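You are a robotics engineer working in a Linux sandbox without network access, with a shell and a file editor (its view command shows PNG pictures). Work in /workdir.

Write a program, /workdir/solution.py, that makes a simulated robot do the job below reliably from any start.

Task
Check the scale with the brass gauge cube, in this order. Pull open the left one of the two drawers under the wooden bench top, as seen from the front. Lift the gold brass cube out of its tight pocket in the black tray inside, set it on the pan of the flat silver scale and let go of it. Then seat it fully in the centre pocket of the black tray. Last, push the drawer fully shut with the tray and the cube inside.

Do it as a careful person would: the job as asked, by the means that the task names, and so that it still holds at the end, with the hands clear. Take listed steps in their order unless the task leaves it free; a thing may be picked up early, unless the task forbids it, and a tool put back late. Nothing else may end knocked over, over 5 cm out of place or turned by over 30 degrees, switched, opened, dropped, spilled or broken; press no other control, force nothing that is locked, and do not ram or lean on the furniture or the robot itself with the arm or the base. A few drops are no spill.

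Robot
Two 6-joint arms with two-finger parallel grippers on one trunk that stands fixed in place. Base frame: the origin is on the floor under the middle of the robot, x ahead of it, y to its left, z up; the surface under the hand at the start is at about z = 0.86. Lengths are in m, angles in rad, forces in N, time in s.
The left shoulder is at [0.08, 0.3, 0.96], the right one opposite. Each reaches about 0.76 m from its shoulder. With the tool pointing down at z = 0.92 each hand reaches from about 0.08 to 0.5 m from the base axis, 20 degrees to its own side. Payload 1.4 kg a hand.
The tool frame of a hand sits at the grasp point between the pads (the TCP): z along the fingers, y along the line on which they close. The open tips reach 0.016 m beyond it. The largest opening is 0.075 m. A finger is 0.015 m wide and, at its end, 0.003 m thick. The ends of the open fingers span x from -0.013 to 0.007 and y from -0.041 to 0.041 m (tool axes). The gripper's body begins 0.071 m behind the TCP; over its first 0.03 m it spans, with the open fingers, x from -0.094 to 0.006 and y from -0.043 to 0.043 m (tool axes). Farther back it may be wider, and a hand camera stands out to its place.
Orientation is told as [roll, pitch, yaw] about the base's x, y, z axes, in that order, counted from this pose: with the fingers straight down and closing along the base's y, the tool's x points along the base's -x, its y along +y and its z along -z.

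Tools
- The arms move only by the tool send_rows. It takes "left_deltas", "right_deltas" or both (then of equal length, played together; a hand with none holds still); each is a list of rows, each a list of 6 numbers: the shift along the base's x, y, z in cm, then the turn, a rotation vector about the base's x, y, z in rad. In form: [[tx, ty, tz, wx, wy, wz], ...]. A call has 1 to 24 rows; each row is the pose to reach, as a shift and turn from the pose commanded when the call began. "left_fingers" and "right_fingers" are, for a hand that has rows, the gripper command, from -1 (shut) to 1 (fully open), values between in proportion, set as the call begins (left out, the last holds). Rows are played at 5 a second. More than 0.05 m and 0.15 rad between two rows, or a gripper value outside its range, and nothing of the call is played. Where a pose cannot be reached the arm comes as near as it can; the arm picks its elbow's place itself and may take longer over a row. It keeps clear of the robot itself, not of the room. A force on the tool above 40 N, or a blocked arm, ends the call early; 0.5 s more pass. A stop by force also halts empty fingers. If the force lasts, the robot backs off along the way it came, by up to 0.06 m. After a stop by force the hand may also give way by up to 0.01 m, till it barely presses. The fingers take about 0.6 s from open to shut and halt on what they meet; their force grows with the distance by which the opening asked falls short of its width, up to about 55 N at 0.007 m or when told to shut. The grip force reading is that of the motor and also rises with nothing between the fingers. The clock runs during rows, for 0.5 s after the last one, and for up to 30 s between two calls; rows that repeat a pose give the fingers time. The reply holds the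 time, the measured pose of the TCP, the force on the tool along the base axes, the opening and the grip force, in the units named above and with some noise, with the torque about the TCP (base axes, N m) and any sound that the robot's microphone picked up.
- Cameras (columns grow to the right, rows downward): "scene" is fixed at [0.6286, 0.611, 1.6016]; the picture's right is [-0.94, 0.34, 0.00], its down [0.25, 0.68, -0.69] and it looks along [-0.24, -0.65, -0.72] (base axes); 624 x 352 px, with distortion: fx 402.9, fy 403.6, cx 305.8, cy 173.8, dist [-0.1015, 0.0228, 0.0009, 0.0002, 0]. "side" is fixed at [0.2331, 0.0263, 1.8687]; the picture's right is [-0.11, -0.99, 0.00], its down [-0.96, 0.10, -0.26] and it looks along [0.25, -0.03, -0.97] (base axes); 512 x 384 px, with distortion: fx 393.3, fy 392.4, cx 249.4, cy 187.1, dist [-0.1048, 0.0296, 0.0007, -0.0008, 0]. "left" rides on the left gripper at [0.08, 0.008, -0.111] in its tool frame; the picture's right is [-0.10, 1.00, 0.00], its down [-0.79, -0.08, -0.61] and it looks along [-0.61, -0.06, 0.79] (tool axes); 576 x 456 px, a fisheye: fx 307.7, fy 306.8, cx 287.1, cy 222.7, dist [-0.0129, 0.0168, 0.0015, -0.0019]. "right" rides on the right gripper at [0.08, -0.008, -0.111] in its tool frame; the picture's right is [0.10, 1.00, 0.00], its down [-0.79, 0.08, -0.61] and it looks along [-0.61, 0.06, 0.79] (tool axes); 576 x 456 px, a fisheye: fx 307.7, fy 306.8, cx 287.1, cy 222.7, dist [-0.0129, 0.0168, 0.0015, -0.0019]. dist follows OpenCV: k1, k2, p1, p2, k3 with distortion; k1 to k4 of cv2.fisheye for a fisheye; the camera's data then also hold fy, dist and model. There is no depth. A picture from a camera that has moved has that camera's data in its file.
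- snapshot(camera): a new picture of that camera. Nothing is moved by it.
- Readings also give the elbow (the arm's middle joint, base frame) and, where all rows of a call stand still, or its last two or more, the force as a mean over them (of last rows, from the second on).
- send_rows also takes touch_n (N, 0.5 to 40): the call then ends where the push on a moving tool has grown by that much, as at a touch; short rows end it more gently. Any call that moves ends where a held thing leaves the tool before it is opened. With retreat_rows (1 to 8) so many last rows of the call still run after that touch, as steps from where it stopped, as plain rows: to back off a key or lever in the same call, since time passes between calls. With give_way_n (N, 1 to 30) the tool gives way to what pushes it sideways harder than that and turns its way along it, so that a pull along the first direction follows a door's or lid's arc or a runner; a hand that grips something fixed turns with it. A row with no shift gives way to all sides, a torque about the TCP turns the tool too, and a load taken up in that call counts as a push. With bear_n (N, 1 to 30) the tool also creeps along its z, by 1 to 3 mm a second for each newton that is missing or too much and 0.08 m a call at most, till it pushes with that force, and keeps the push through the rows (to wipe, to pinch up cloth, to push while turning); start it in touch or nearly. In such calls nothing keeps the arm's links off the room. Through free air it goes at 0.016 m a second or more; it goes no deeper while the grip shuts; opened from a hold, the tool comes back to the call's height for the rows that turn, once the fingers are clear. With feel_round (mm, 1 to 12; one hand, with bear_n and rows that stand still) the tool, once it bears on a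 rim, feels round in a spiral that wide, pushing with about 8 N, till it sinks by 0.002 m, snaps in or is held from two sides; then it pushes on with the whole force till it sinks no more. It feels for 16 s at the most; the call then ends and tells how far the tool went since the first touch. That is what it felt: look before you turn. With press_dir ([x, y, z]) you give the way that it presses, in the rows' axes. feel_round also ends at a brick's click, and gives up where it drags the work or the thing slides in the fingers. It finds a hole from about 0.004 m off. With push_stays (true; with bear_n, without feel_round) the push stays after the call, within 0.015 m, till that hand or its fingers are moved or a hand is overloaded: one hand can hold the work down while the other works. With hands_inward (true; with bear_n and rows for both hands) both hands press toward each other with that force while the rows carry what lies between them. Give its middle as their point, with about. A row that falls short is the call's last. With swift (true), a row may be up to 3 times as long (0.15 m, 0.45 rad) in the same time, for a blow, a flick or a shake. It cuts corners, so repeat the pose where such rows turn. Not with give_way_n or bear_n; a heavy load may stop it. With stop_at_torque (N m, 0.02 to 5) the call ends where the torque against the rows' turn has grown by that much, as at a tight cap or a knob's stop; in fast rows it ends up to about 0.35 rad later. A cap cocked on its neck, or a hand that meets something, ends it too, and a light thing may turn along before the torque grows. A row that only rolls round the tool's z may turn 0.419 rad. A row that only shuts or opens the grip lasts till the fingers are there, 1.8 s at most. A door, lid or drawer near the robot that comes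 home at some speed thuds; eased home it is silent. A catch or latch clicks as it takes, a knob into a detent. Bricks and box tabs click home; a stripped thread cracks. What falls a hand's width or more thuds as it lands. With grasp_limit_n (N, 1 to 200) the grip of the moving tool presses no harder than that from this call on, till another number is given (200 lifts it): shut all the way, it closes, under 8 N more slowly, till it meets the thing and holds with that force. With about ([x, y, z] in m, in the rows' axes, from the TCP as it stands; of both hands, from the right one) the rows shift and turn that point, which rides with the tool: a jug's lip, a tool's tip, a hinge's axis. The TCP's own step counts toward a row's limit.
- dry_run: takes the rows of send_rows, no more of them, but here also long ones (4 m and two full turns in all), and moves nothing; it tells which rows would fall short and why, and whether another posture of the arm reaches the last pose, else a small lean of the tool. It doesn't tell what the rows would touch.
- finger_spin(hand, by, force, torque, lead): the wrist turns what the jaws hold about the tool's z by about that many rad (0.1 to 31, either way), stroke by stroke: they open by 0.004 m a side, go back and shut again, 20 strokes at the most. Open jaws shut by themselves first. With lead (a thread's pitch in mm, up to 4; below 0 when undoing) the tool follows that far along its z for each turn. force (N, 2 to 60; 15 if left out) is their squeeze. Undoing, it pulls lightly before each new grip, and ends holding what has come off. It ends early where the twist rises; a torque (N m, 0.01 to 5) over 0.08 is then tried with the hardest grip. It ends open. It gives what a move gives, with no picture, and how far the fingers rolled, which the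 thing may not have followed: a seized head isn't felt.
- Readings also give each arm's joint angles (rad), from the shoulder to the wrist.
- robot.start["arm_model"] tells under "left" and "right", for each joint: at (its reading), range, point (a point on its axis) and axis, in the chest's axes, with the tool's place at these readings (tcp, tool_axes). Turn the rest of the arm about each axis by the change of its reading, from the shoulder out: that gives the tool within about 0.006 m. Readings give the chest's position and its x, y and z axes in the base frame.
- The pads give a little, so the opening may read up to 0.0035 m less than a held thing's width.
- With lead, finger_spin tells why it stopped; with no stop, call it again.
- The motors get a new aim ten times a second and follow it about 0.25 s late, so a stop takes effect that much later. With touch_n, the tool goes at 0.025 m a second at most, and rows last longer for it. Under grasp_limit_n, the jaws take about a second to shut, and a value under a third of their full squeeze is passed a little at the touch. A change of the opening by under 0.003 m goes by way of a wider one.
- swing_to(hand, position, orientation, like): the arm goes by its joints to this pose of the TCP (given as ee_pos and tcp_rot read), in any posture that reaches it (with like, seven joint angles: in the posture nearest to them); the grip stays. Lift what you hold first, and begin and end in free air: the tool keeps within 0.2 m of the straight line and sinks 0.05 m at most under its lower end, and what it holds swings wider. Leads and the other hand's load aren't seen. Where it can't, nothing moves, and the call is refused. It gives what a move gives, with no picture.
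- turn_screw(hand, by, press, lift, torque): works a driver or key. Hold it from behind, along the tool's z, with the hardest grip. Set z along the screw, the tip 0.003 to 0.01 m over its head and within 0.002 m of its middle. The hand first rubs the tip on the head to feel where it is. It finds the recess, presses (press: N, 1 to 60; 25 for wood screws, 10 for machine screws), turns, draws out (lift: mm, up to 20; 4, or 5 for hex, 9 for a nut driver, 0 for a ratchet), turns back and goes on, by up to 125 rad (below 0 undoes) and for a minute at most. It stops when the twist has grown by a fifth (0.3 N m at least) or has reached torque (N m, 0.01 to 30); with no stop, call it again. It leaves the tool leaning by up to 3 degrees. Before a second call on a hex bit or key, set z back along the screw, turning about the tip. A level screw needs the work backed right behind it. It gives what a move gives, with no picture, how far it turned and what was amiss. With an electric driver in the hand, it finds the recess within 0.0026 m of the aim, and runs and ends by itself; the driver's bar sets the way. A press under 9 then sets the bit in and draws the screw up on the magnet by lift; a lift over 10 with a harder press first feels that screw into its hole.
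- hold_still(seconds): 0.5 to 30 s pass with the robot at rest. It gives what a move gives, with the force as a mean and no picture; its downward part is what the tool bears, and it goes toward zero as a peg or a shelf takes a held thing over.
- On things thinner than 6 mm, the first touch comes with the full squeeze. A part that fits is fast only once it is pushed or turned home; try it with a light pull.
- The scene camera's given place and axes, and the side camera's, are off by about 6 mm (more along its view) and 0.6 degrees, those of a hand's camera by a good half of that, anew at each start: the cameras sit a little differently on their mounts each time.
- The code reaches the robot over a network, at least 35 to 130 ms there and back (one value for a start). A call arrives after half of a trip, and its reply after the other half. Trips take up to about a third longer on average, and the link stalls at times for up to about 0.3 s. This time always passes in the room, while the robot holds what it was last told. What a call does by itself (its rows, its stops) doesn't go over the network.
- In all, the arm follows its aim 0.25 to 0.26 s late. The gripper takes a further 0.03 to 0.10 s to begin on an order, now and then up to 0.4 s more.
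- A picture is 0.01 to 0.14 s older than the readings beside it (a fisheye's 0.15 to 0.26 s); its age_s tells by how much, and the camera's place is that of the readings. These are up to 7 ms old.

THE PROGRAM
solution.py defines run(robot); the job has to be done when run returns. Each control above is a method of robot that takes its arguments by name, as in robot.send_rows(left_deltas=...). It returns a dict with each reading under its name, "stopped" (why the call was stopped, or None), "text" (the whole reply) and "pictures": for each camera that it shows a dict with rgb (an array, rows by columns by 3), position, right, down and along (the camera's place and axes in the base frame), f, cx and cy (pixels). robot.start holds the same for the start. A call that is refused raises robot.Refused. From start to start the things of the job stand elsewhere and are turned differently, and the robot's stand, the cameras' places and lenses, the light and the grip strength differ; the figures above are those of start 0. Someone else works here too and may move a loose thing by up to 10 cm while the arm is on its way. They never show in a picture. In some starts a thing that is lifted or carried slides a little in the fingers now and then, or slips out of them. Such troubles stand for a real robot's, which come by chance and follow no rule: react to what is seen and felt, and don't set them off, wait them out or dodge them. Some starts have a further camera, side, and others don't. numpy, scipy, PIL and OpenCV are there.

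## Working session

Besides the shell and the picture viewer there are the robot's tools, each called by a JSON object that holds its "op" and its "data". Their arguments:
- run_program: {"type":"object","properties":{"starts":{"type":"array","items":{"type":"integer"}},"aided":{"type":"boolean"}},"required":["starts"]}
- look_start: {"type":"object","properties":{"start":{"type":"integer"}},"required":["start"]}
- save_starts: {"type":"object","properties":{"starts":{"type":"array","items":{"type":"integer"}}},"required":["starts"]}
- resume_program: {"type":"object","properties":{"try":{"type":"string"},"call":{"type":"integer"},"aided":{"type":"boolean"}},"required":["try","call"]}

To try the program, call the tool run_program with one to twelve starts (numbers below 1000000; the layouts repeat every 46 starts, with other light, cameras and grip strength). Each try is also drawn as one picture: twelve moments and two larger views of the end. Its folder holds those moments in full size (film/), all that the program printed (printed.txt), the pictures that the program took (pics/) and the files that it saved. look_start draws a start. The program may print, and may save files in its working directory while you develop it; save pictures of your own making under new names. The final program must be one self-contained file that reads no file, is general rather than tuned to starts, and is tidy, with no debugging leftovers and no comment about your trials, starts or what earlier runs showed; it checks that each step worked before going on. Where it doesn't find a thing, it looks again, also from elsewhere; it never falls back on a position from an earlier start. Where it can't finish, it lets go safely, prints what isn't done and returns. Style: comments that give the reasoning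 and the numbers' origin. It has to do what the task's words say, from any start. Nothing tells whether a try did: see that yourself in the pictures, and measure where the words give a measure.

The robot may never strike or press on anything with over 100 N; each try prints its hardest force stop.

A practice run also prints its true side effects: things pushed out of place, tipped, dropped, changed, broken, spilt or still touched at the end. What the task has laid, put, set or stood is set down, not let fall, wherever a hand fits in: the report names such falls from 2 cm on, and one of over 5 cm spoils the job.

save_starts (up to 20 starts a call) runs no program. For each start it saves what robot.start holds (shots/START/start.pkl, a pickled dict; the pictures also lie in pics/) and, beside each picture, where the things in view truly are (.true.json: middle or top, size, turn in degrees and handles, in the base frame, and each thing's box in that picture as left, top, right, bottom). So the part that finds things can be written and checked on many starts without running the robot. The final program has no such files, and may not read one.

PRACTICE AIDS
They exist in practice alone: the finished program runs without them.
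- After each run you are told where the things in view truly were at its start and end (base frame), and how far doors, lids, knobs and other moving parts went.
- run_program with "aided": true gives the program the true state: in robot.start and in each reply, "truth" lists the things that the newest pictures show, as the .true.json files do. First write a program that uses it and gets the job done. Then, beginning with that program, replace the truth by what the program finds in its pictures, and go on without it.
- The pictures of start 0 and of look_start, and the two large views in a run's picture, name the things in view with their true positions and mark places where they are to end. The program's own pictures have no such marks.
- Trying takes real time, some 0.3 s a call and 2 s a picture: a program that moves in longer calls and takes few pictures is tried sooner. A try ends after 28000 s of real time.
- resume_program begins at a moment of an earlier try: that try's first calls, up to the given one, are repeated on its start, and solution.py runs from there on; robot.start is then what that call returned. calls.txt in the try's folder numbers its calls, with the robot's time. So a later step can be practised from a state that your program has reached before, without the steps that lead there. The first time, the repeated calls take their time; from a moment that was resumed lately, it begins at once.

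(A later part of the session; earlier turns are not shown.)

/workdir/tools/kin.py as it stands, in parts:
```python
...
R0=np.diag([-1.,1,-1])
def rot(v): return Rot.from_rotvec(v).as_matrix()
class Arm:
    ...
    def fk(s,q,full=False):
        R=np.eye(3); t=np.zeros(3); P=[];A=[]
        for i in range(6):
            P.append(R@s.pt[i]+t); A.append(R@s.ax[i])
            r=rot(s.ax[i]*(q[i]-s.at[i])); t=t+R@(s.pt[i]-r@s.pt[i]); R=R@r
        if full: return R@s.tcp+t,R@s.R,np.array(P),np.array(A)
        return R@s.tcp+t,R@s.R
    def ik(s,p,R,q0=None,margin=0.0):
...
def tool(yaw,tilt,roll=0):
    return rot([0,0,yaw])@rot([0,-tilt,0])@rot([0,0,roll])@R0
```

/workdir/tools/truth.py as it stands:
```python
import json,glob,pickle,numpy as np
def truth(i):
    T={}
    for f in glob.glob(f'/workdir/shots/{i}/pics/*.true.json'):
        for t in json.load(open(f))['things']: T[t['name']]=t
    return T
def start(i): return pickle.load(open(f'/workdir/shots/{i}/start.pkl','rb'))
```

View /workdir/pics/a.png

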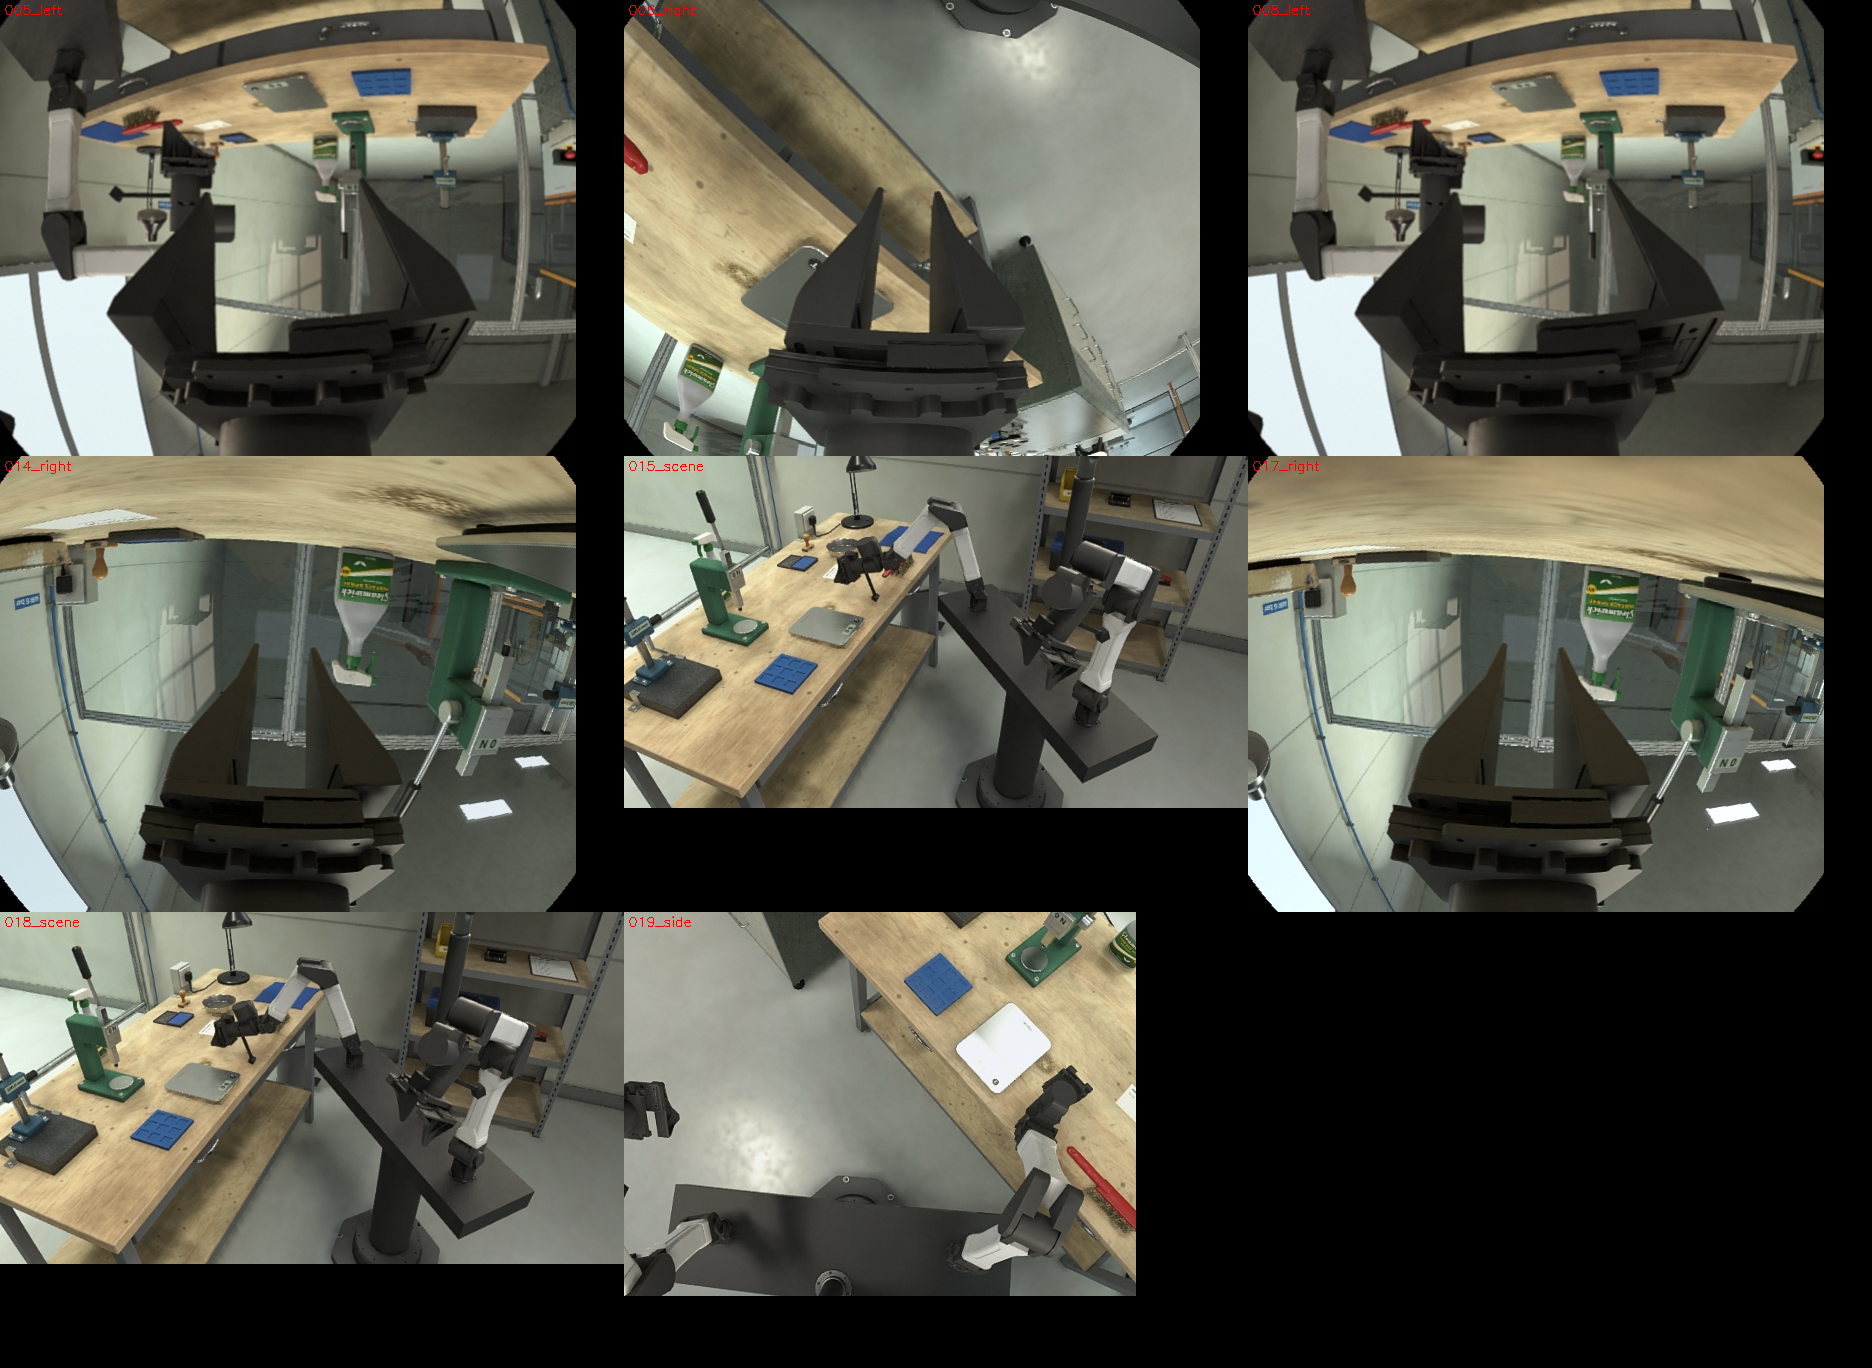

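```bash
cd /workdir; cat > tools/cam.py <<'E'
import numpy as np, cv2
def project(c,P,pos=None,R=None):
    if R is None: R=np.array([c['right'],c['down'],c['along']],float); pos=np.array(c['position'],float)
    q=(np.asarray(P,float)-pos)@R.T
    x,y,z=q[...,0],q[...,1],q[...,2]; d=c['dist']
    if c['model']=='fisheye':
        r=np.hypot(x,y); t=np.arctan2(r,z); t2=t*t
        td=t*(1+t2*(d[0]+t2*(d[1]+t2*(d[2]+t2*d[3]))))
        s=td/np.maximum(r,1e-9); a,b=x*s,y*s; ok=t<1.2
    else:
        zz=np.maximum(z,1e-3); x=x/zz;y=y/zz; r2=x*x+y*y; k=1+r2*(d[0]+r2*(d[1]+r2*d[4]))
        a=x*k+2*d[2]*x*y+d[3]*(r2+2*x*x); b=y*k+d[2]*(r2+2*y*y)+2*d[3]*x*y; ok=(z>0.01)&(r2<2.5)
    uv=np.stack([c['f']*a+c['cx'],c['fy']*b+c['cy']],-1)
    uv[~ok]=-1e4
    return uv
def warp(c,P,**k):
    uv=project(c,P,**k).astype('float32')
    return cv2.remap(c['rgb'],uv[...,0],uv[...,1],cv2.INTER_CUBIC)
E
python3 -c "
import sys; sys.path.insert(0,'tools')
from truth import *
from cam import *
acc=0;w=0
U,V=np.meshgrid(np.arange(0.5,-0.15,-0.001),np.arange(0.5,-1.15,-0.001),indexing='ij')
for i in range(60):
    T=truth(i); s=start(i)
    d=T['left inspection bench drawer']; h=np.array(d['handles'][0]); a=-np.array(d['axis']); a/=np.linalg.norm(a); v=np.array([-a[1],a[0],0])
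    P=h+U[...,None]*a+V[...,None]*v; P[...,2]=0.86
    for c in ['side']:
        im=warp(s['pictures'][c],P).astype(float); m=(im.sum(-1)>0)[...,None]
        acc=acc+im*m; w=w+m
im=(acc/np.maximum(w,1)).astype('uint8')[:,:,::-1].copy()
for uu in np.arange(-0.1,0.5,0.05): 
    y=int(round((0.5-uu)*1000)); cv2.line(im,(0,y),(15,y),(0,0,255),1); cv2.putText(im,'%.2f'%uu,(18,y+4),0,0.4,(0,0,255))
for vv in np.arange(-1.1,0.5,0.1): 
    x=int(round((0.5-vv)*1000)); cv2.line(im,(x,635),(x,650),(0,0,255),1); cv2.putText(im,'%.1f'%vv,(x-10,630),0,0.4,(0,0,255))
cv2.imwrite('pics/a.png',im)
g=im[:,800:1000].astype(float).mean(1)
for y in range(500,570,3): print(round(0.5-y/1000,3),g[y].round())
"
```

```text
0.0 [123. 150. 162.]
-0.003 [123. 150. 162.]
-0.006 [122. 148. 161.]
-0.009 [118. 144. 156.]
-0.012 [113. 138. 150.]
-0.015 [107. 130. 141.]
-0.018 [ 99. 121. 131.]
-0.021 [ 91. 112. 122.]
-0.024 [ 86. 105. 114.]
-0.027 [ 80.  97. 105.]
-0.03 [73. 89. 96.]
-0.033 [69. 84. 89.]
-0.036 [67. 82. 87.]
-0.039 [68. 83. 88.]
-0.042 [69. 84. 88.]
-0.045 [70. 84. 89.]
-0.048 [71. 86. 91.]
-0.051 [72. 87. 92.]
-0.054 [73. 88. 93.]
-0.057 [74. 90. 95.]
-0.06 [76. 92. 97.]
-0.063 [78. 94. 99.]
-0.066 [ 79.  95. 101.]
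-0.069 [ 80.  96. 101.]
```

View /workdir/pics/a.png

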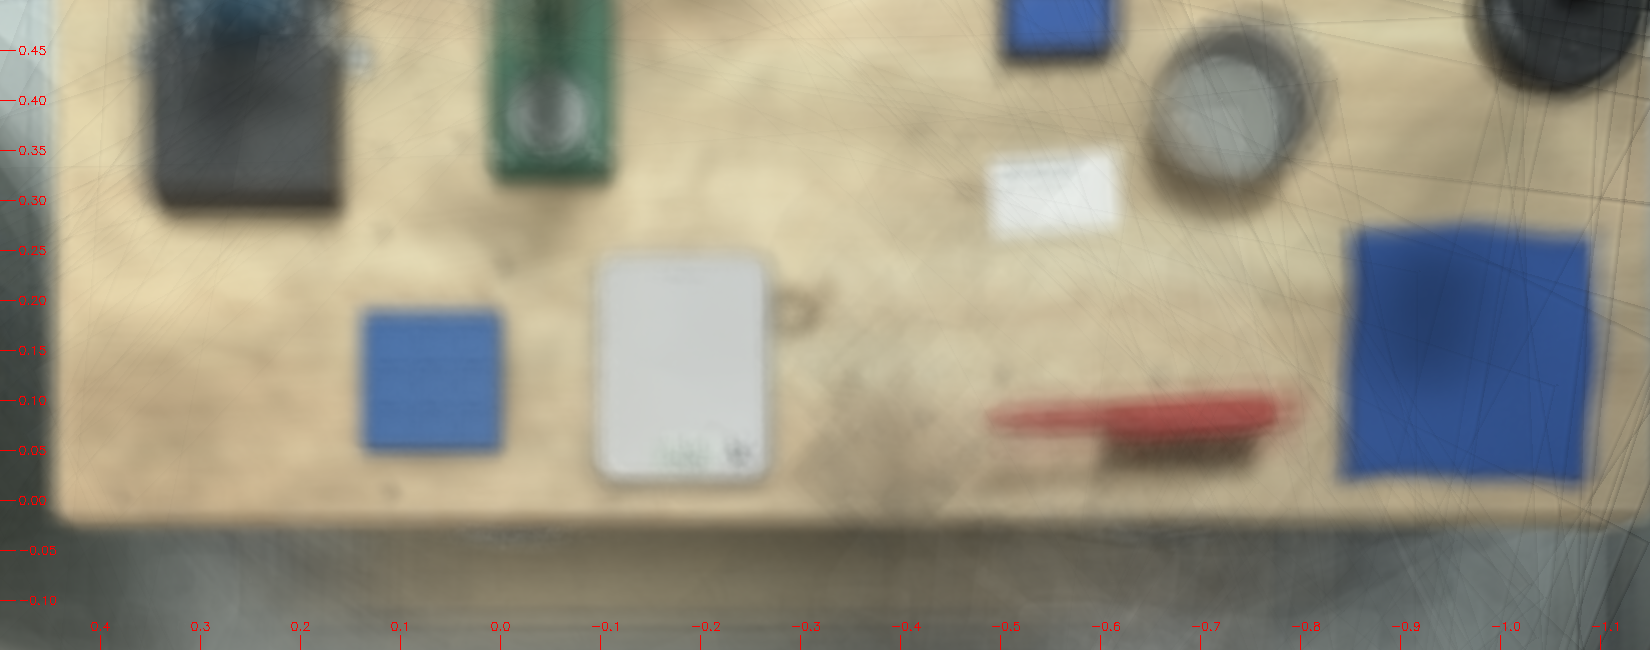

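```bash
cd /workdir; cat > tools/lay.py <<'E'
import numpy as np
LAY=[((0.643,-0.171),-45,2),((0.643,-0.1),-45,4),((0.643,-0.03),-45,23),((0.679,0.006),-45,18),((0.714,-0.1),-45,20),((0.714,-0.03),-45,0),((0.714,0.041),-45,14),((0.75,0.006),-45,15),
((0.626,-0.116),0,28),((0.626,-0.016),0,3),((0.626,0.084),0,10),((0.626,0.184),0,11),((0.676,0.034),0,1),((0.676,0.334),0,7)]
def frames():
    for (x,y),a,s in LAY:
        a=np.radians(a); yield s,np.array([x,y,0.758]),a,np.array([np.cos(a),np.sin(a),0]),np.array([-np.sin(a),np.cos(a),0])
E
python3 -c "
import sys; sys.path.insert(0,'tools')
from kin import *
from lay import *
A={h:Arm(h) for h in ['left','right']}
for s,H,yaw,u,v in frames():
  for h in A:
    for roll in [1,-1]:
      out=[]
      for d in [0,0.1,0.2,0.3,0.35,0.4]:
        ok=[];q=None
        for t in range(10,91,5):
            q1,e=A[h].ik(H-d*u,tool(yaw,np.radians(t))@rot([0,0,roll*np.pi/2]),q,0.05)
            if e<1e-3: ok.append(t);q=q1
        out.append((min(ok),max(ok)) if ok else None)
      if all(out): print(s,H[:2],h,roll,out)
"
```

```text
2 [ 0.643 -0.171] left 1 [(70, 80), (30, 90), (10, 80), (10, 65), (10, 60), (10, 55)]
4 [ 0.643 -0.1  ] left 1 [(45, 90), (20, 90), (10, 75), (10, 60), (10, 55), (10, 50)]
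4 [ 0.643 -0.1  ] left -1 [(55, 90), (25, 90), (10, 80), (10, 70), (10, 65), (10, 65)]
23 [ 0.643 -0.03 ] left -1 [(45, 90), (15, 90), (10, 75), (10, 70), (10, 70), (10, 75)]
18 [0.679 0.006] left -1 [(50, 90), (25, 90), (10, 80), (10, 75), (10, 75), (10, 80)]
14 [0.714 0.041] left -1 [(65, 80), (30, 90), (10, 85), (10, 80), (10, 80), (10, 85)]
28 [ 0.626 -0.116] right -1 [(20, 90), (10, 80), (10, 70), (10, 70), (10, 80), (10, 85)]
3 [ 0.626 -0.016] left 1 [(45, 90), (20, 90), (10, 85), (10, 85), (10, 85), (10, 85)]
3 [ 0.626 -0.016] right -1 [(35, 35), (10, 90), (10, 80), (10, 80), (10, 85), (10, 85)]
10 [0.626 0.084] left 1 [(25, 90), (10, 80), (10, 75), (10, 75), (10, 80), (10, 85)]
11 [0.626 0.184] left 1 [(15, 85), (10, 75), (10, 65), (10, 60), (10, 65), (10, 85)]
1 [0.676 0.034] left 1 [(50, 90), (20, 90), (10, 85), (10, 80), (10, 80), (10, 85)]
7 [0.676 0.334] left 1 [(20, 90), (10, 75), (10, 60), (10, 50), (10, 35), (10, 20)]
7 [0.676 0.334] left -1 [(25, 90), (10, 75), (10, 65), (10, 55), (10, 45), (10, 30)]
```

```bash
cd /workdir; python3 -c "
import sys; sys.path.insert(0,'tools')
from kin import *
from lay import *
A={h:Arm(h) for h in ['left','right']}
def solve(a,p,R):
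    q0=a.at.copy(); side=1 if a.ax[0][2]>0 else -1
    q0[0]=side*np.arctan2(p[1]-0.24*R[1,2]-a.pt[0][1],p[0]-0.24*R[0,2]-0.06); q0[3]=0;q0[1]=1;q0[2]=1.3
    return a.ik(p,R,q0,0.08)
for s,H,yaw,u,v in frames():
  for h in A:
    for roll in [1,-1]:
     for ph in [-40,-30,-15,0,15,30,40]:
      out=[]
      for d,ts in [(-0.025,range(55,86,5)),(0.1,range(40,86,5)),(0.2,range(30,86,5)),(0.3,range(25,70,5)),(0.38,range(20,70,5))]:
        ok=[]
        for t in ts:
            q1,e=solve(A[h],H-d*u,tool(yaw,np.radians(t))@rot([0,0,roll*np.pi/2])@rot([0,np.radians(ph),0]))
            if e<1e-3: ok.append(t)
        out.append((min(ok),max(ok)) if ok else None)
        if not ok: break
      if all(out): print(s,H[:2],h,roll,ph,out)
"
```

```text
2 [ 0.643 -0.171] right -1 -40 [(55, 85), (40, 85), (30, 85), (25, 65), (20, 65)]
2 [ 0.643 -0.171] right -1 -30 [(55, 85), (40, 85), (30, 85), (25, 65), (20, 65)]
2 [ 0.643 -0.171] right -1 -15 [(55, 85), (40, 85), (30, 85), (25, 65), (20, 45)]
4 [ 0.643 -0.1  ] left 1 0 [(55, 85), (40, 85), (30, 70), (25, 60), (20, 55)]
4 [ 0.643 -0.1  ] left 1 15 [(60, 85), (40, 85), (30, 70), (25, 60), (20, 50)]
4 [ 0.643 -0.1  ] left -1 -40 [(60, 85), (40, 85), (30, 70), (25, 55), (20, 45)]
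4 [ 0.643 -0.1  ] left -1 -30 [(55, 85), (40, 85), (30, 70), (25, 60), (20, 50)]
4 [ 0.643 -0.1  ] left -1 -15 [(55, 85), (40, 85), (30, 70), (25, 60), (20, 55)]
4 [ 0.643 -0.1  ] left -1 0 [(70, 80), (40, 85), (30, 75), (25, 65), (20, 65)]
4 [ 0.643 -0.1  ] right -1 -40 [(55, 85), (40, 85), (30, 85), (25, 65), (20, 65)]
4 [ 0.643 -0.1  ] right -1 -30 [(55, 85), (40, 85), (30, 85), (25, 65), (20, 45)]
23 [ 0.643 -0.03 ] left 1 15 [(55, 85), (40, 80), (30, 65), (25, 55), (20, 45)]
23 [ 0.643 -0.03 ] left 1 30 [(55, 85), (40, 85), (30, 70), (25, 55), (20, 40)]
23 [ 0.643 -0.03 ] left 1 40 [(60, 85), (40, 85), (30, 70), (25, 55), (20, 40)]
23 [ 0.643 -0.03 ] left -1 -40 [(55, 85), (40, 80), (30, 65), (25, 50), (20, 40)]
23 [ 0.643 -0.03 ] left -1 -30 [(55, 85), (40, 80), (30, 65), (25, 55), (20, 45)]
23 [ 0.643 -0.03 ] left -1 -15 [(55, 85), (40, 80), (30, 70), (25, 60), (20, 55)]
23 [ 0.643 -0.03 ] left -1 0 [(55, 85), (40, 85), (30, 75), (25, 65), (20, 65)]
23 [ 0.643 -0.03 ] right -1 -40 [(55, 85), (40, 85), (30, 85), (25, 65), (20, 25)]
18 [0.679 0.006] left 1 30 [(55, 85), (40, 85), (30, 70), (25, 55), (40, 45)]
18 [0.679 0.006] left 1 40 [(65, 80), (40, 85), (30, 70), (25, 55), (20, 40)]
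18 [0.679 0.006] left -1 -40 [(55, 85), (40, 80), (30, 65), (25, 55), (20, 45)]
18 [0.679 0.006] left -1 -30 [(55, 85), (40, 85), (30, 70), (25, 60), (20, 50)]
18 [0.679 0.006] left -1 -15 [(55, 85), (40, 85), (30, 75), (25, 65), (20, 65)]
18 [0.679 0.006] left -1 0 [(65, 85), (40, 85), (30, 80), (25, 65), (20, 65)]
20 [ 0.714 -0.1  ] right -1 -40 [(55, 85), (40, 85), (30, 85), (25, 65), (20, 65)]
20 [ 0.714 -0.1  ] right -1 -30 [(60, 75), (40, 85), (30, 85), (25, 65), (20, 20)]
14 [0.714 0.041] left -1 -40 [(55, 85), (40, 85), (30, 70), (25, 60), (20, 50)]
14 [0.714 0.041] left -1 -30 [(55, 85), (40, 85), (30, 75), (25, 65), (20, 60)]
14 [0.714 0.041] left -1 -15 [(60, 85), (40, 85), (30, 80), (25, 65), (20, 65)]
28 [ 0.626 -0.116] left 1 -40 [(55, 85), (40, 85), (30, 80), (25, 65), (20, 65)]
28 [ 0.626 -0.116] left 1 -30 [(55, 85), (40, 85), (30, 85), (25, 65), (20, 65)]
28 [ 0.626 -0.116] right 1 40 [(55, 85), (40, 75), (30, 55), (25, 40), (20, 20)]
28 [ 0.626 -0.116] right -1 -40 [(55, 85), (40, 65), (30, 55), (25, 40), (20, 20)]
28 [ 0.626 -0.116] right -1 -30 [(55, 85), (40, 70), (30, 55), (25, 45), (20, 25)]
28 [ 0.626 -0.116] right -1 -15 [(55, 85), (40, 70), (30, 65), (25, 60), (20, 65)]
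28 [ 0.626 -0.116] right -1 0 [(55, 85), (40, 80), (30, 70), (25, 65), (20, 65)]
28 [ 0.626 -0.116] right -1 15 [(55, 85), (40, 85), (30, 80), (25, 65), (20, 65)]
28 [ 0.626 -0.116] right -1 30 [(60, 85), (40, 85), (30, 85), (25, 65), (20, 65)]
3 [ 0.626 -0.016] left 1 -40 [(55, 85), (40, 75), (30, 65), (25, 55), (20, 55)]
3 [ 0.626 -0.016] left 1 -30 [(55, 85), (40, 80), (30, 70), (25, 65), (20, 65)]
3 [ 0.626 -0.016] left 1 -15 [(55, 85), (40, 85), (30, 80), (25, 65), (20, 65)]
3 [ 0.626 -0.016] left 1 0 [(55, 85), (40, 85), (30, 85), (25, 65), (20, 65)]
3 [ 0.626 -0.016] right -1 -40 [(55, 85), (40, 75), (30, 60), (25, 50), (20, 50)]
3 [ 0.626 -0.016] right -1 -30 [(55, 85), (40, 75), (30, 65), (25, 60), (20, 60)]
3 [ 0.626 -0.016] right -1 -15 [(55, 85), (40, 80), (30, 75), (25, 65), (20, 65)]
3 [ 0.626 -0.016] right -1 0 [(55, 85), (40, 85), (30, 80), (25, 65), (20, 65)]
3 [ 0.626 -0.016] right -1 15 [(65, 85), (40, 85), (30, 85), (25, 65), (20, 65)]
10 [0.626 0.084] left 1 -40 [(55, 85), (40, 70), (30, 55), (25, 45), (20, 30)]
10 [0.626 0.084] left 1 -30 [(55, 85), (40, 70), (30, 60), (25, 50), (20, 50)]
10 [0.626 0.084] left 1 -15 [(55, 85), (40, 75), (30, 65), (25, 65), (20, 65)]
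10 [0.626 0.084] left 1 0 [(55, 85), (40, 80), (30, 75), (25, 65), (20, 65)]
10 [0.626 0.084] left 1 15 [(55, 85), (40, 85), (30, 80), (25, 65), (20, 65)]
10 [0.626 0.084] left 1 30 [(75, 85), (40, 85), (30, 85), (25, 65), (20, 65)]
10 [0.626 0.084] right -1 -40 [(55, 85), (40, 85), (30, 75), (25, 65), (20, 65)]
10 [0.626 0.084] right -1 -30 [(55, 85), (40, 85), (30, 80), (25, 65), (20, 65)]
10 [0.626 0.084] right -1 -15 [(55, 85), (40, 85), (30, 85), (25, 65), (20, 65)]
11 [0.626 0.184] left 1 -15 [(55, 85), (40, 70), (30, 55), (25, 50), (20, 25)]
11 [0.626 0.184] left 1 0 [(55, 85), (40, 75), (30, 65), (25, 60), (20, 65)]
11 [0.626 0.184] left 1 15 [(55, 85), (40, 80), (30, 75), (25, 65), (20, 65)]
11 [0.626 0.184] left 1 30 [(55, 85), (40, 85), (30, 80), (25, 65), (20, 65)]
11 [0.626 0.184] left 1 40 [(60, 85), (40, 85), (30, 85), (25, 65), (20, 65)]
11 [0.626 0.184] left -1 40 [(55, 85), (40, 75), (30, 60), (25, 50), (20, 25)]
1 [0.676 0.034] left 1 -40 [(55, 85), (40, 80), (30, 65), (25, 55), (20, 45)]
1 [0.676 0.034] left 1 -30 [(55, 85), (40, 80), (30, 70), (25, 60), (20, 55)]
1 [0.676 0.034] left 1 -15 [(55, 85), (40, 85), (30, 75), (25, 65), (20, 65)]
1 [0.676 0.034] left 1 0 [(60, 85), (40, 85), (30, 80), (25, 65), (20, 65)]
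1 [0.676 0.034] right -1 -40 [(55, 85), (40, 85), (30, 70), (25, 60), (20, 60)]
1 [0.676 0.034] right -1 -30 [(55, 85), (40, 85), (30, 75), (25, 65), (20, 65)]
1 [0.676 0.034] right -1 -15 [(60, 85), (40, 85), (30, 85), (25, 65), (20, 65)]
7 [0.676 0.334] left 1 -15 [(55, 85), (40, 75), (30, 60), (25, 50), (20, 25)]
7 [0.676 0.334] left 1 0 [(55, 85), (40, 75), (30, 60), (25, 50), (20, 25)]
7 [0.676 0.334] left 1 15 [(55, 85), (40, 75), (30, 65), (25, 50), (20, 30)]
7 [0.676 0.334] left 1 30 [(55, 85), (40, 80), (30, 70), (25, 60), (20, 55)]
7 [0.676 0.334] left 1 40 [(55, 85), (40, 85), (30, 75), (25, 65), (20, 65)]
7 [0.676 0.334] left -1 -40 [(55, 85), (40, 75), (30, 65), (25, 55), (20, 30)]
7 [0.676 0.334] left -1 -30 [(55, 85), (40, 75), (30, 60), (25, 50), (20, 25)]
7 [0.676 0.334] left -1 -15 [(55, 85), (40, 70), (30, 60), (25, 50), (20, 25)]
7 [0.676 0.334] left -1 0 [(55, 85), (40, 75), (30, 60), (25, 50), (20, 30)]
7 [0.676 0.334] left -1 15 [(55, 85), (40, 80), (30, 70), (25, 60), (20, 60)]
7 [0.676 0.334] left -1 30 [(55, 85), (40, 85), (30, 75), (25, 65), (20, 65)]
7 [0.676 0.334] left -1 40 [(60, 85), (40, 85), (30, 80), (25, 65), (20, 65)]
```

```bash
cd /workdir; python3 -c "
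import sys; sys.path.insert(0,'tools')
from kin import *
from truth import *
np.set_printoptions(precision=5,suppress=True)
for i in [0,1,4,20]:
 for h in ['left','right']:
  a=Arm(h,start(i))
  p,R,P,A=a.fk(np.array([0,0,np.pi/2,np.pi/2,np.pi/2,0]),True)
  if i==0: print(h,a.rng,'\n',P,'\n',A,'\n',p,R)
  else: print(p,P[2],P[3],P[4])
import pickle
for run in ['005_start1','006_start2']:
  L=pickle.load(open(f'runs/{run}/log.pkl','rb'))
  for tag,r in L:
    if 'left_ee_pos' in r:
      for h in ['left','right']:
        a=Arm(h); q=np.array(r[h+'_joint angles'])[a.idx]; p,R=a.fk(q)
        Rm=Rot.from_euler('xyz',r[h+'_tcp_rot']).as_matrix()@R0
        print(h,(p-r[h+'_ee_pos'])*1000,Rot.from_matrix(R@Rm.T).as_rotvec(),end=' | ')
      print()
" | head -70
```

```text
left [[-2.58309  3.01942]
 [-1.53589  2.05949]
 [ 0.03491  3.05433]
 [-1.53589  1.53589]
 [ 0.03491  3.10669]
 [-2.05949  2.05949]] 
 [[0.0599  0.3001  0.9191 ]
 [0.0799  0.30012 0.96   ]
 [0.07996 0.30002 1.22399]
 [0.32491 0.30003 1.28394]
 [0.36444 0.30007 1.20998]
 [0.32491 0.30013 1.17464]] 
 [[ 0.       0.      -1.     ]
 [ 0.00003  1.       0.     ]
 [ 0.00003  1.      -0.     ]
 [ 0.00003  1.      -0.     ]
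 [ 1.      -0.00003  0.00003]
 [-0.00003 -0.00009  1.     ]] 
 [0.28092 0.30012 1.04373] [[-1.       0.00004  0.00002]
 [ 0.00004  1.       0.00007]
 [-0.00002  0.00007 -1.     ]]
right [[-2.58309  3.01942]
 [-1.53589  2.05949]
 [ 0.03491  3.05433]
 [-1.53589  1.53589]
 [ 0.03491  3.10669]
 [-2.05949  2.05949]] 
 [[ 0.0599  -0.2999   0.9191 ]
 [ 0.0799  -0.29989  0.96   ]
 [ 0.0799  -0.29993  1.22404]
 [ 0.32494 -0.29993  1.28404]
 [ 0.3644  -0.29991  1.21001]
 [ 0.32488 -0.29994  1.17474]] 
 [[ 0.       0.       1.     ]
 [ 0.00004  1.       0.     ]
 [ 0.00004  1.      -0.     ]
 [ 0.00004  1.      -0.     ]
 [-1.       0.00004  0.00011]
 [-0.00014  0.00002 -1.     ]] 
 [ 0.28084 -0.29991  1.04368] [[-1.       0.00002 -0.00016]
 [ 0.00002  1.       0.00004]
 [ 0.00016  0.00004 -1.     ]]
[0.28092 0.29991 1.04386] [0.07984 0.29989 1.22404] [0.32485 0.29992 1.28413] [0.36435 0.29993 1.21015]
[ 0.28092 -0.30012  1.04378] [ 0.07988 -0.30005  1.22409] [ 0.32488 -0.30012  1.28413] [ 0.36439 -0.30009  1.21007]
[0.28101 0.29996 1.04384] [0.07998 0.29997 1.22414] [0.325   0.29996 1.28409] [0.36451 0.30002 1.21014]
[ 0.28093 -0.29998  1.0438 ] [ 0.07997 -0.30001  1.22409] [ 0.32502 -0.2999   1.28407] [ 0.36448 -0.29999  1.21004]
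[0.28088 0.30013 1.04353] [0.07992 0.30011 1.22379] [0.3249  0.3001  1.28382] [0.36438 0.30011 1.20984]
[ 0.28091 -0.2999   1.04354] [ 0.07994 -0.29985  1.22385] [ 0.3249  -0.29991  1.28378] [ 0.36443 -0.29993  1.20976]
left [-0.07139  0.76759 -0.33249] [ 0.00137 -0.00005  0.00191] | right [-0.22308  0.03464  0.22578] [-0.00094 -0.0003  -0.00001] | 
left [-0.18066  0.39946  0.22856] [ 0.00154 -0.00029 -0.0004 ] | right [-0.22308  0.03464  0.22578] [-0.00094 -0.0003  -0.00001] | 
left [-0.0826  -0.03874  0.28134] [-0.00025 -0.00111 -0.00101] | right [-0.22308  0.03464  0.22578] [-0.00094 -0.0003  -0.00001] | 
left [-0.45445 -0.46368  0.08227] [-0.00028 -0.00008 -0.0014 ] | right [-0.22308 -0.06536  0.22578] [-0.00094 -0.0003  -0.00001] | 
left [-0.055    0.87084 -0.46113] [-0.00004  0.00186  0.00131] | right [-0.22308  0.03464  0.22578] [-0.00094 -0.0003  -0.00001] | 
left [-0.01821  0.33785  0.43106] [-0.00114 -0.00007  0.00019] | right [-0.22308  0.03464  0.22578] [-0.00094 -0.0003  -0.00001] | 
left [-0.43686 -0.10513 -0.18749] [-0.0007   0.00111 -0.00085] | right [-0.22308  0.03464  0.22578] [-0.00094 -0.0003  -0.00001] | 
left [-0.5112  -0.07912  0.36999] [-0.00013 -0.00078 -0.00105] | right [-0.22308 -0.06536  0.22578] [-0.00094 -0.0003  -0.00001] | 
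left [ 0.1987  -0.42258  0.34019] [-0.00077 -0.00077  0.00083] | right [-0.22308 -0.06536  0.22578] [-0.00094 -0.0003  -0.00001] | 
left [ 0.07425 -0.57438  0.13286] [-0.00094 -0.00126 -0.00033] | right [-0.22308 -0.06536  0.22578] [-0.00094 -0.0003  -0.00001] | 
left [-0.1667   0.43056  0.27168] [-0.00086  0.00141 -0.00004] | right [-0.22308 -0.06536  0.22578] [-0.00094 -0.0003  -0.00001] | 
left [ 0.10377  0.15284 -0.01758] [-0.00123 -0.00057  0.00196] | right [ 0.20435 -0.26749 -0.30843] [-0.00009 -0.00004  0.00006] | 
left [0.13161 0.30621 0.03746] [-0.00065 -0.00043 -0.00012] | right [-0.26954  0.05383 -0.38194] [0.00034 0.00147 0.00198] | 
left [ 0.05251  0.11215 -0.04586] [ 0.00034 -0.00085 -0.00086] | right [-0.33099 -0.03869 -0.06613] [-0.0013   0.00163 -0.00203] | 
left [-0.10182 -0.31623 -0.13812] [ 0.0008   0.00049 -0.00082] | right [ 0.04509 -0.06822 -0.14972] [-0.001   -0.00034 -0.00203] | 
left [-0.10182 -0.31623 -0.23812] [ 0.0008   0.00049 -0.00082] | right [ 0.27632 -0.18919  0.16988] [-0.00043 -0.00147 -0.00003] | 
left [-0.29649  0.11451  0.25281] [ 0.00064 -0.00118  0.0003 ] | right [-0.02319 -0.10994  0.06988] [-0.00047 -0.00047 -0.00003] | 
left [-0.23281  0.06808 -0.1919 ] [ 0.00012 -0.00124  0.0003 ] | right [ 0.0253   0.2067  -0.12225] [-0.00052 -0.00008  0.00045] | 
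left [-0.13281  0.06808 -0.0919 ] [ 0.00012 -0.00124  0.0003 ] | right [ 0.20591  0.3715  -0.0804 ] [-0.00009  0.00137  0.00057] | 
left [-0.13281  0.06808 -0.0919 ] [ 0.00012 -0.00124  0.0003 ] | right [-0.12446  0.11925 -0.43544] [-0.00059  0.00148  0.00072] | 
left [-0.23101  0.35605 -0.09241] [ 0.0011  -0.00127  0.00056] | right [-0.24717  0.36927 -0.7114 ] [0.00105 0.0017  0.00013] | 
left [-0.23101  0.35605 -0.09241] [ 0.0011  -0.00127  0.00056] | right [-0.24717  0.56927 -0.7114 ] [0.00105 0.0017  0.00113] | 
```

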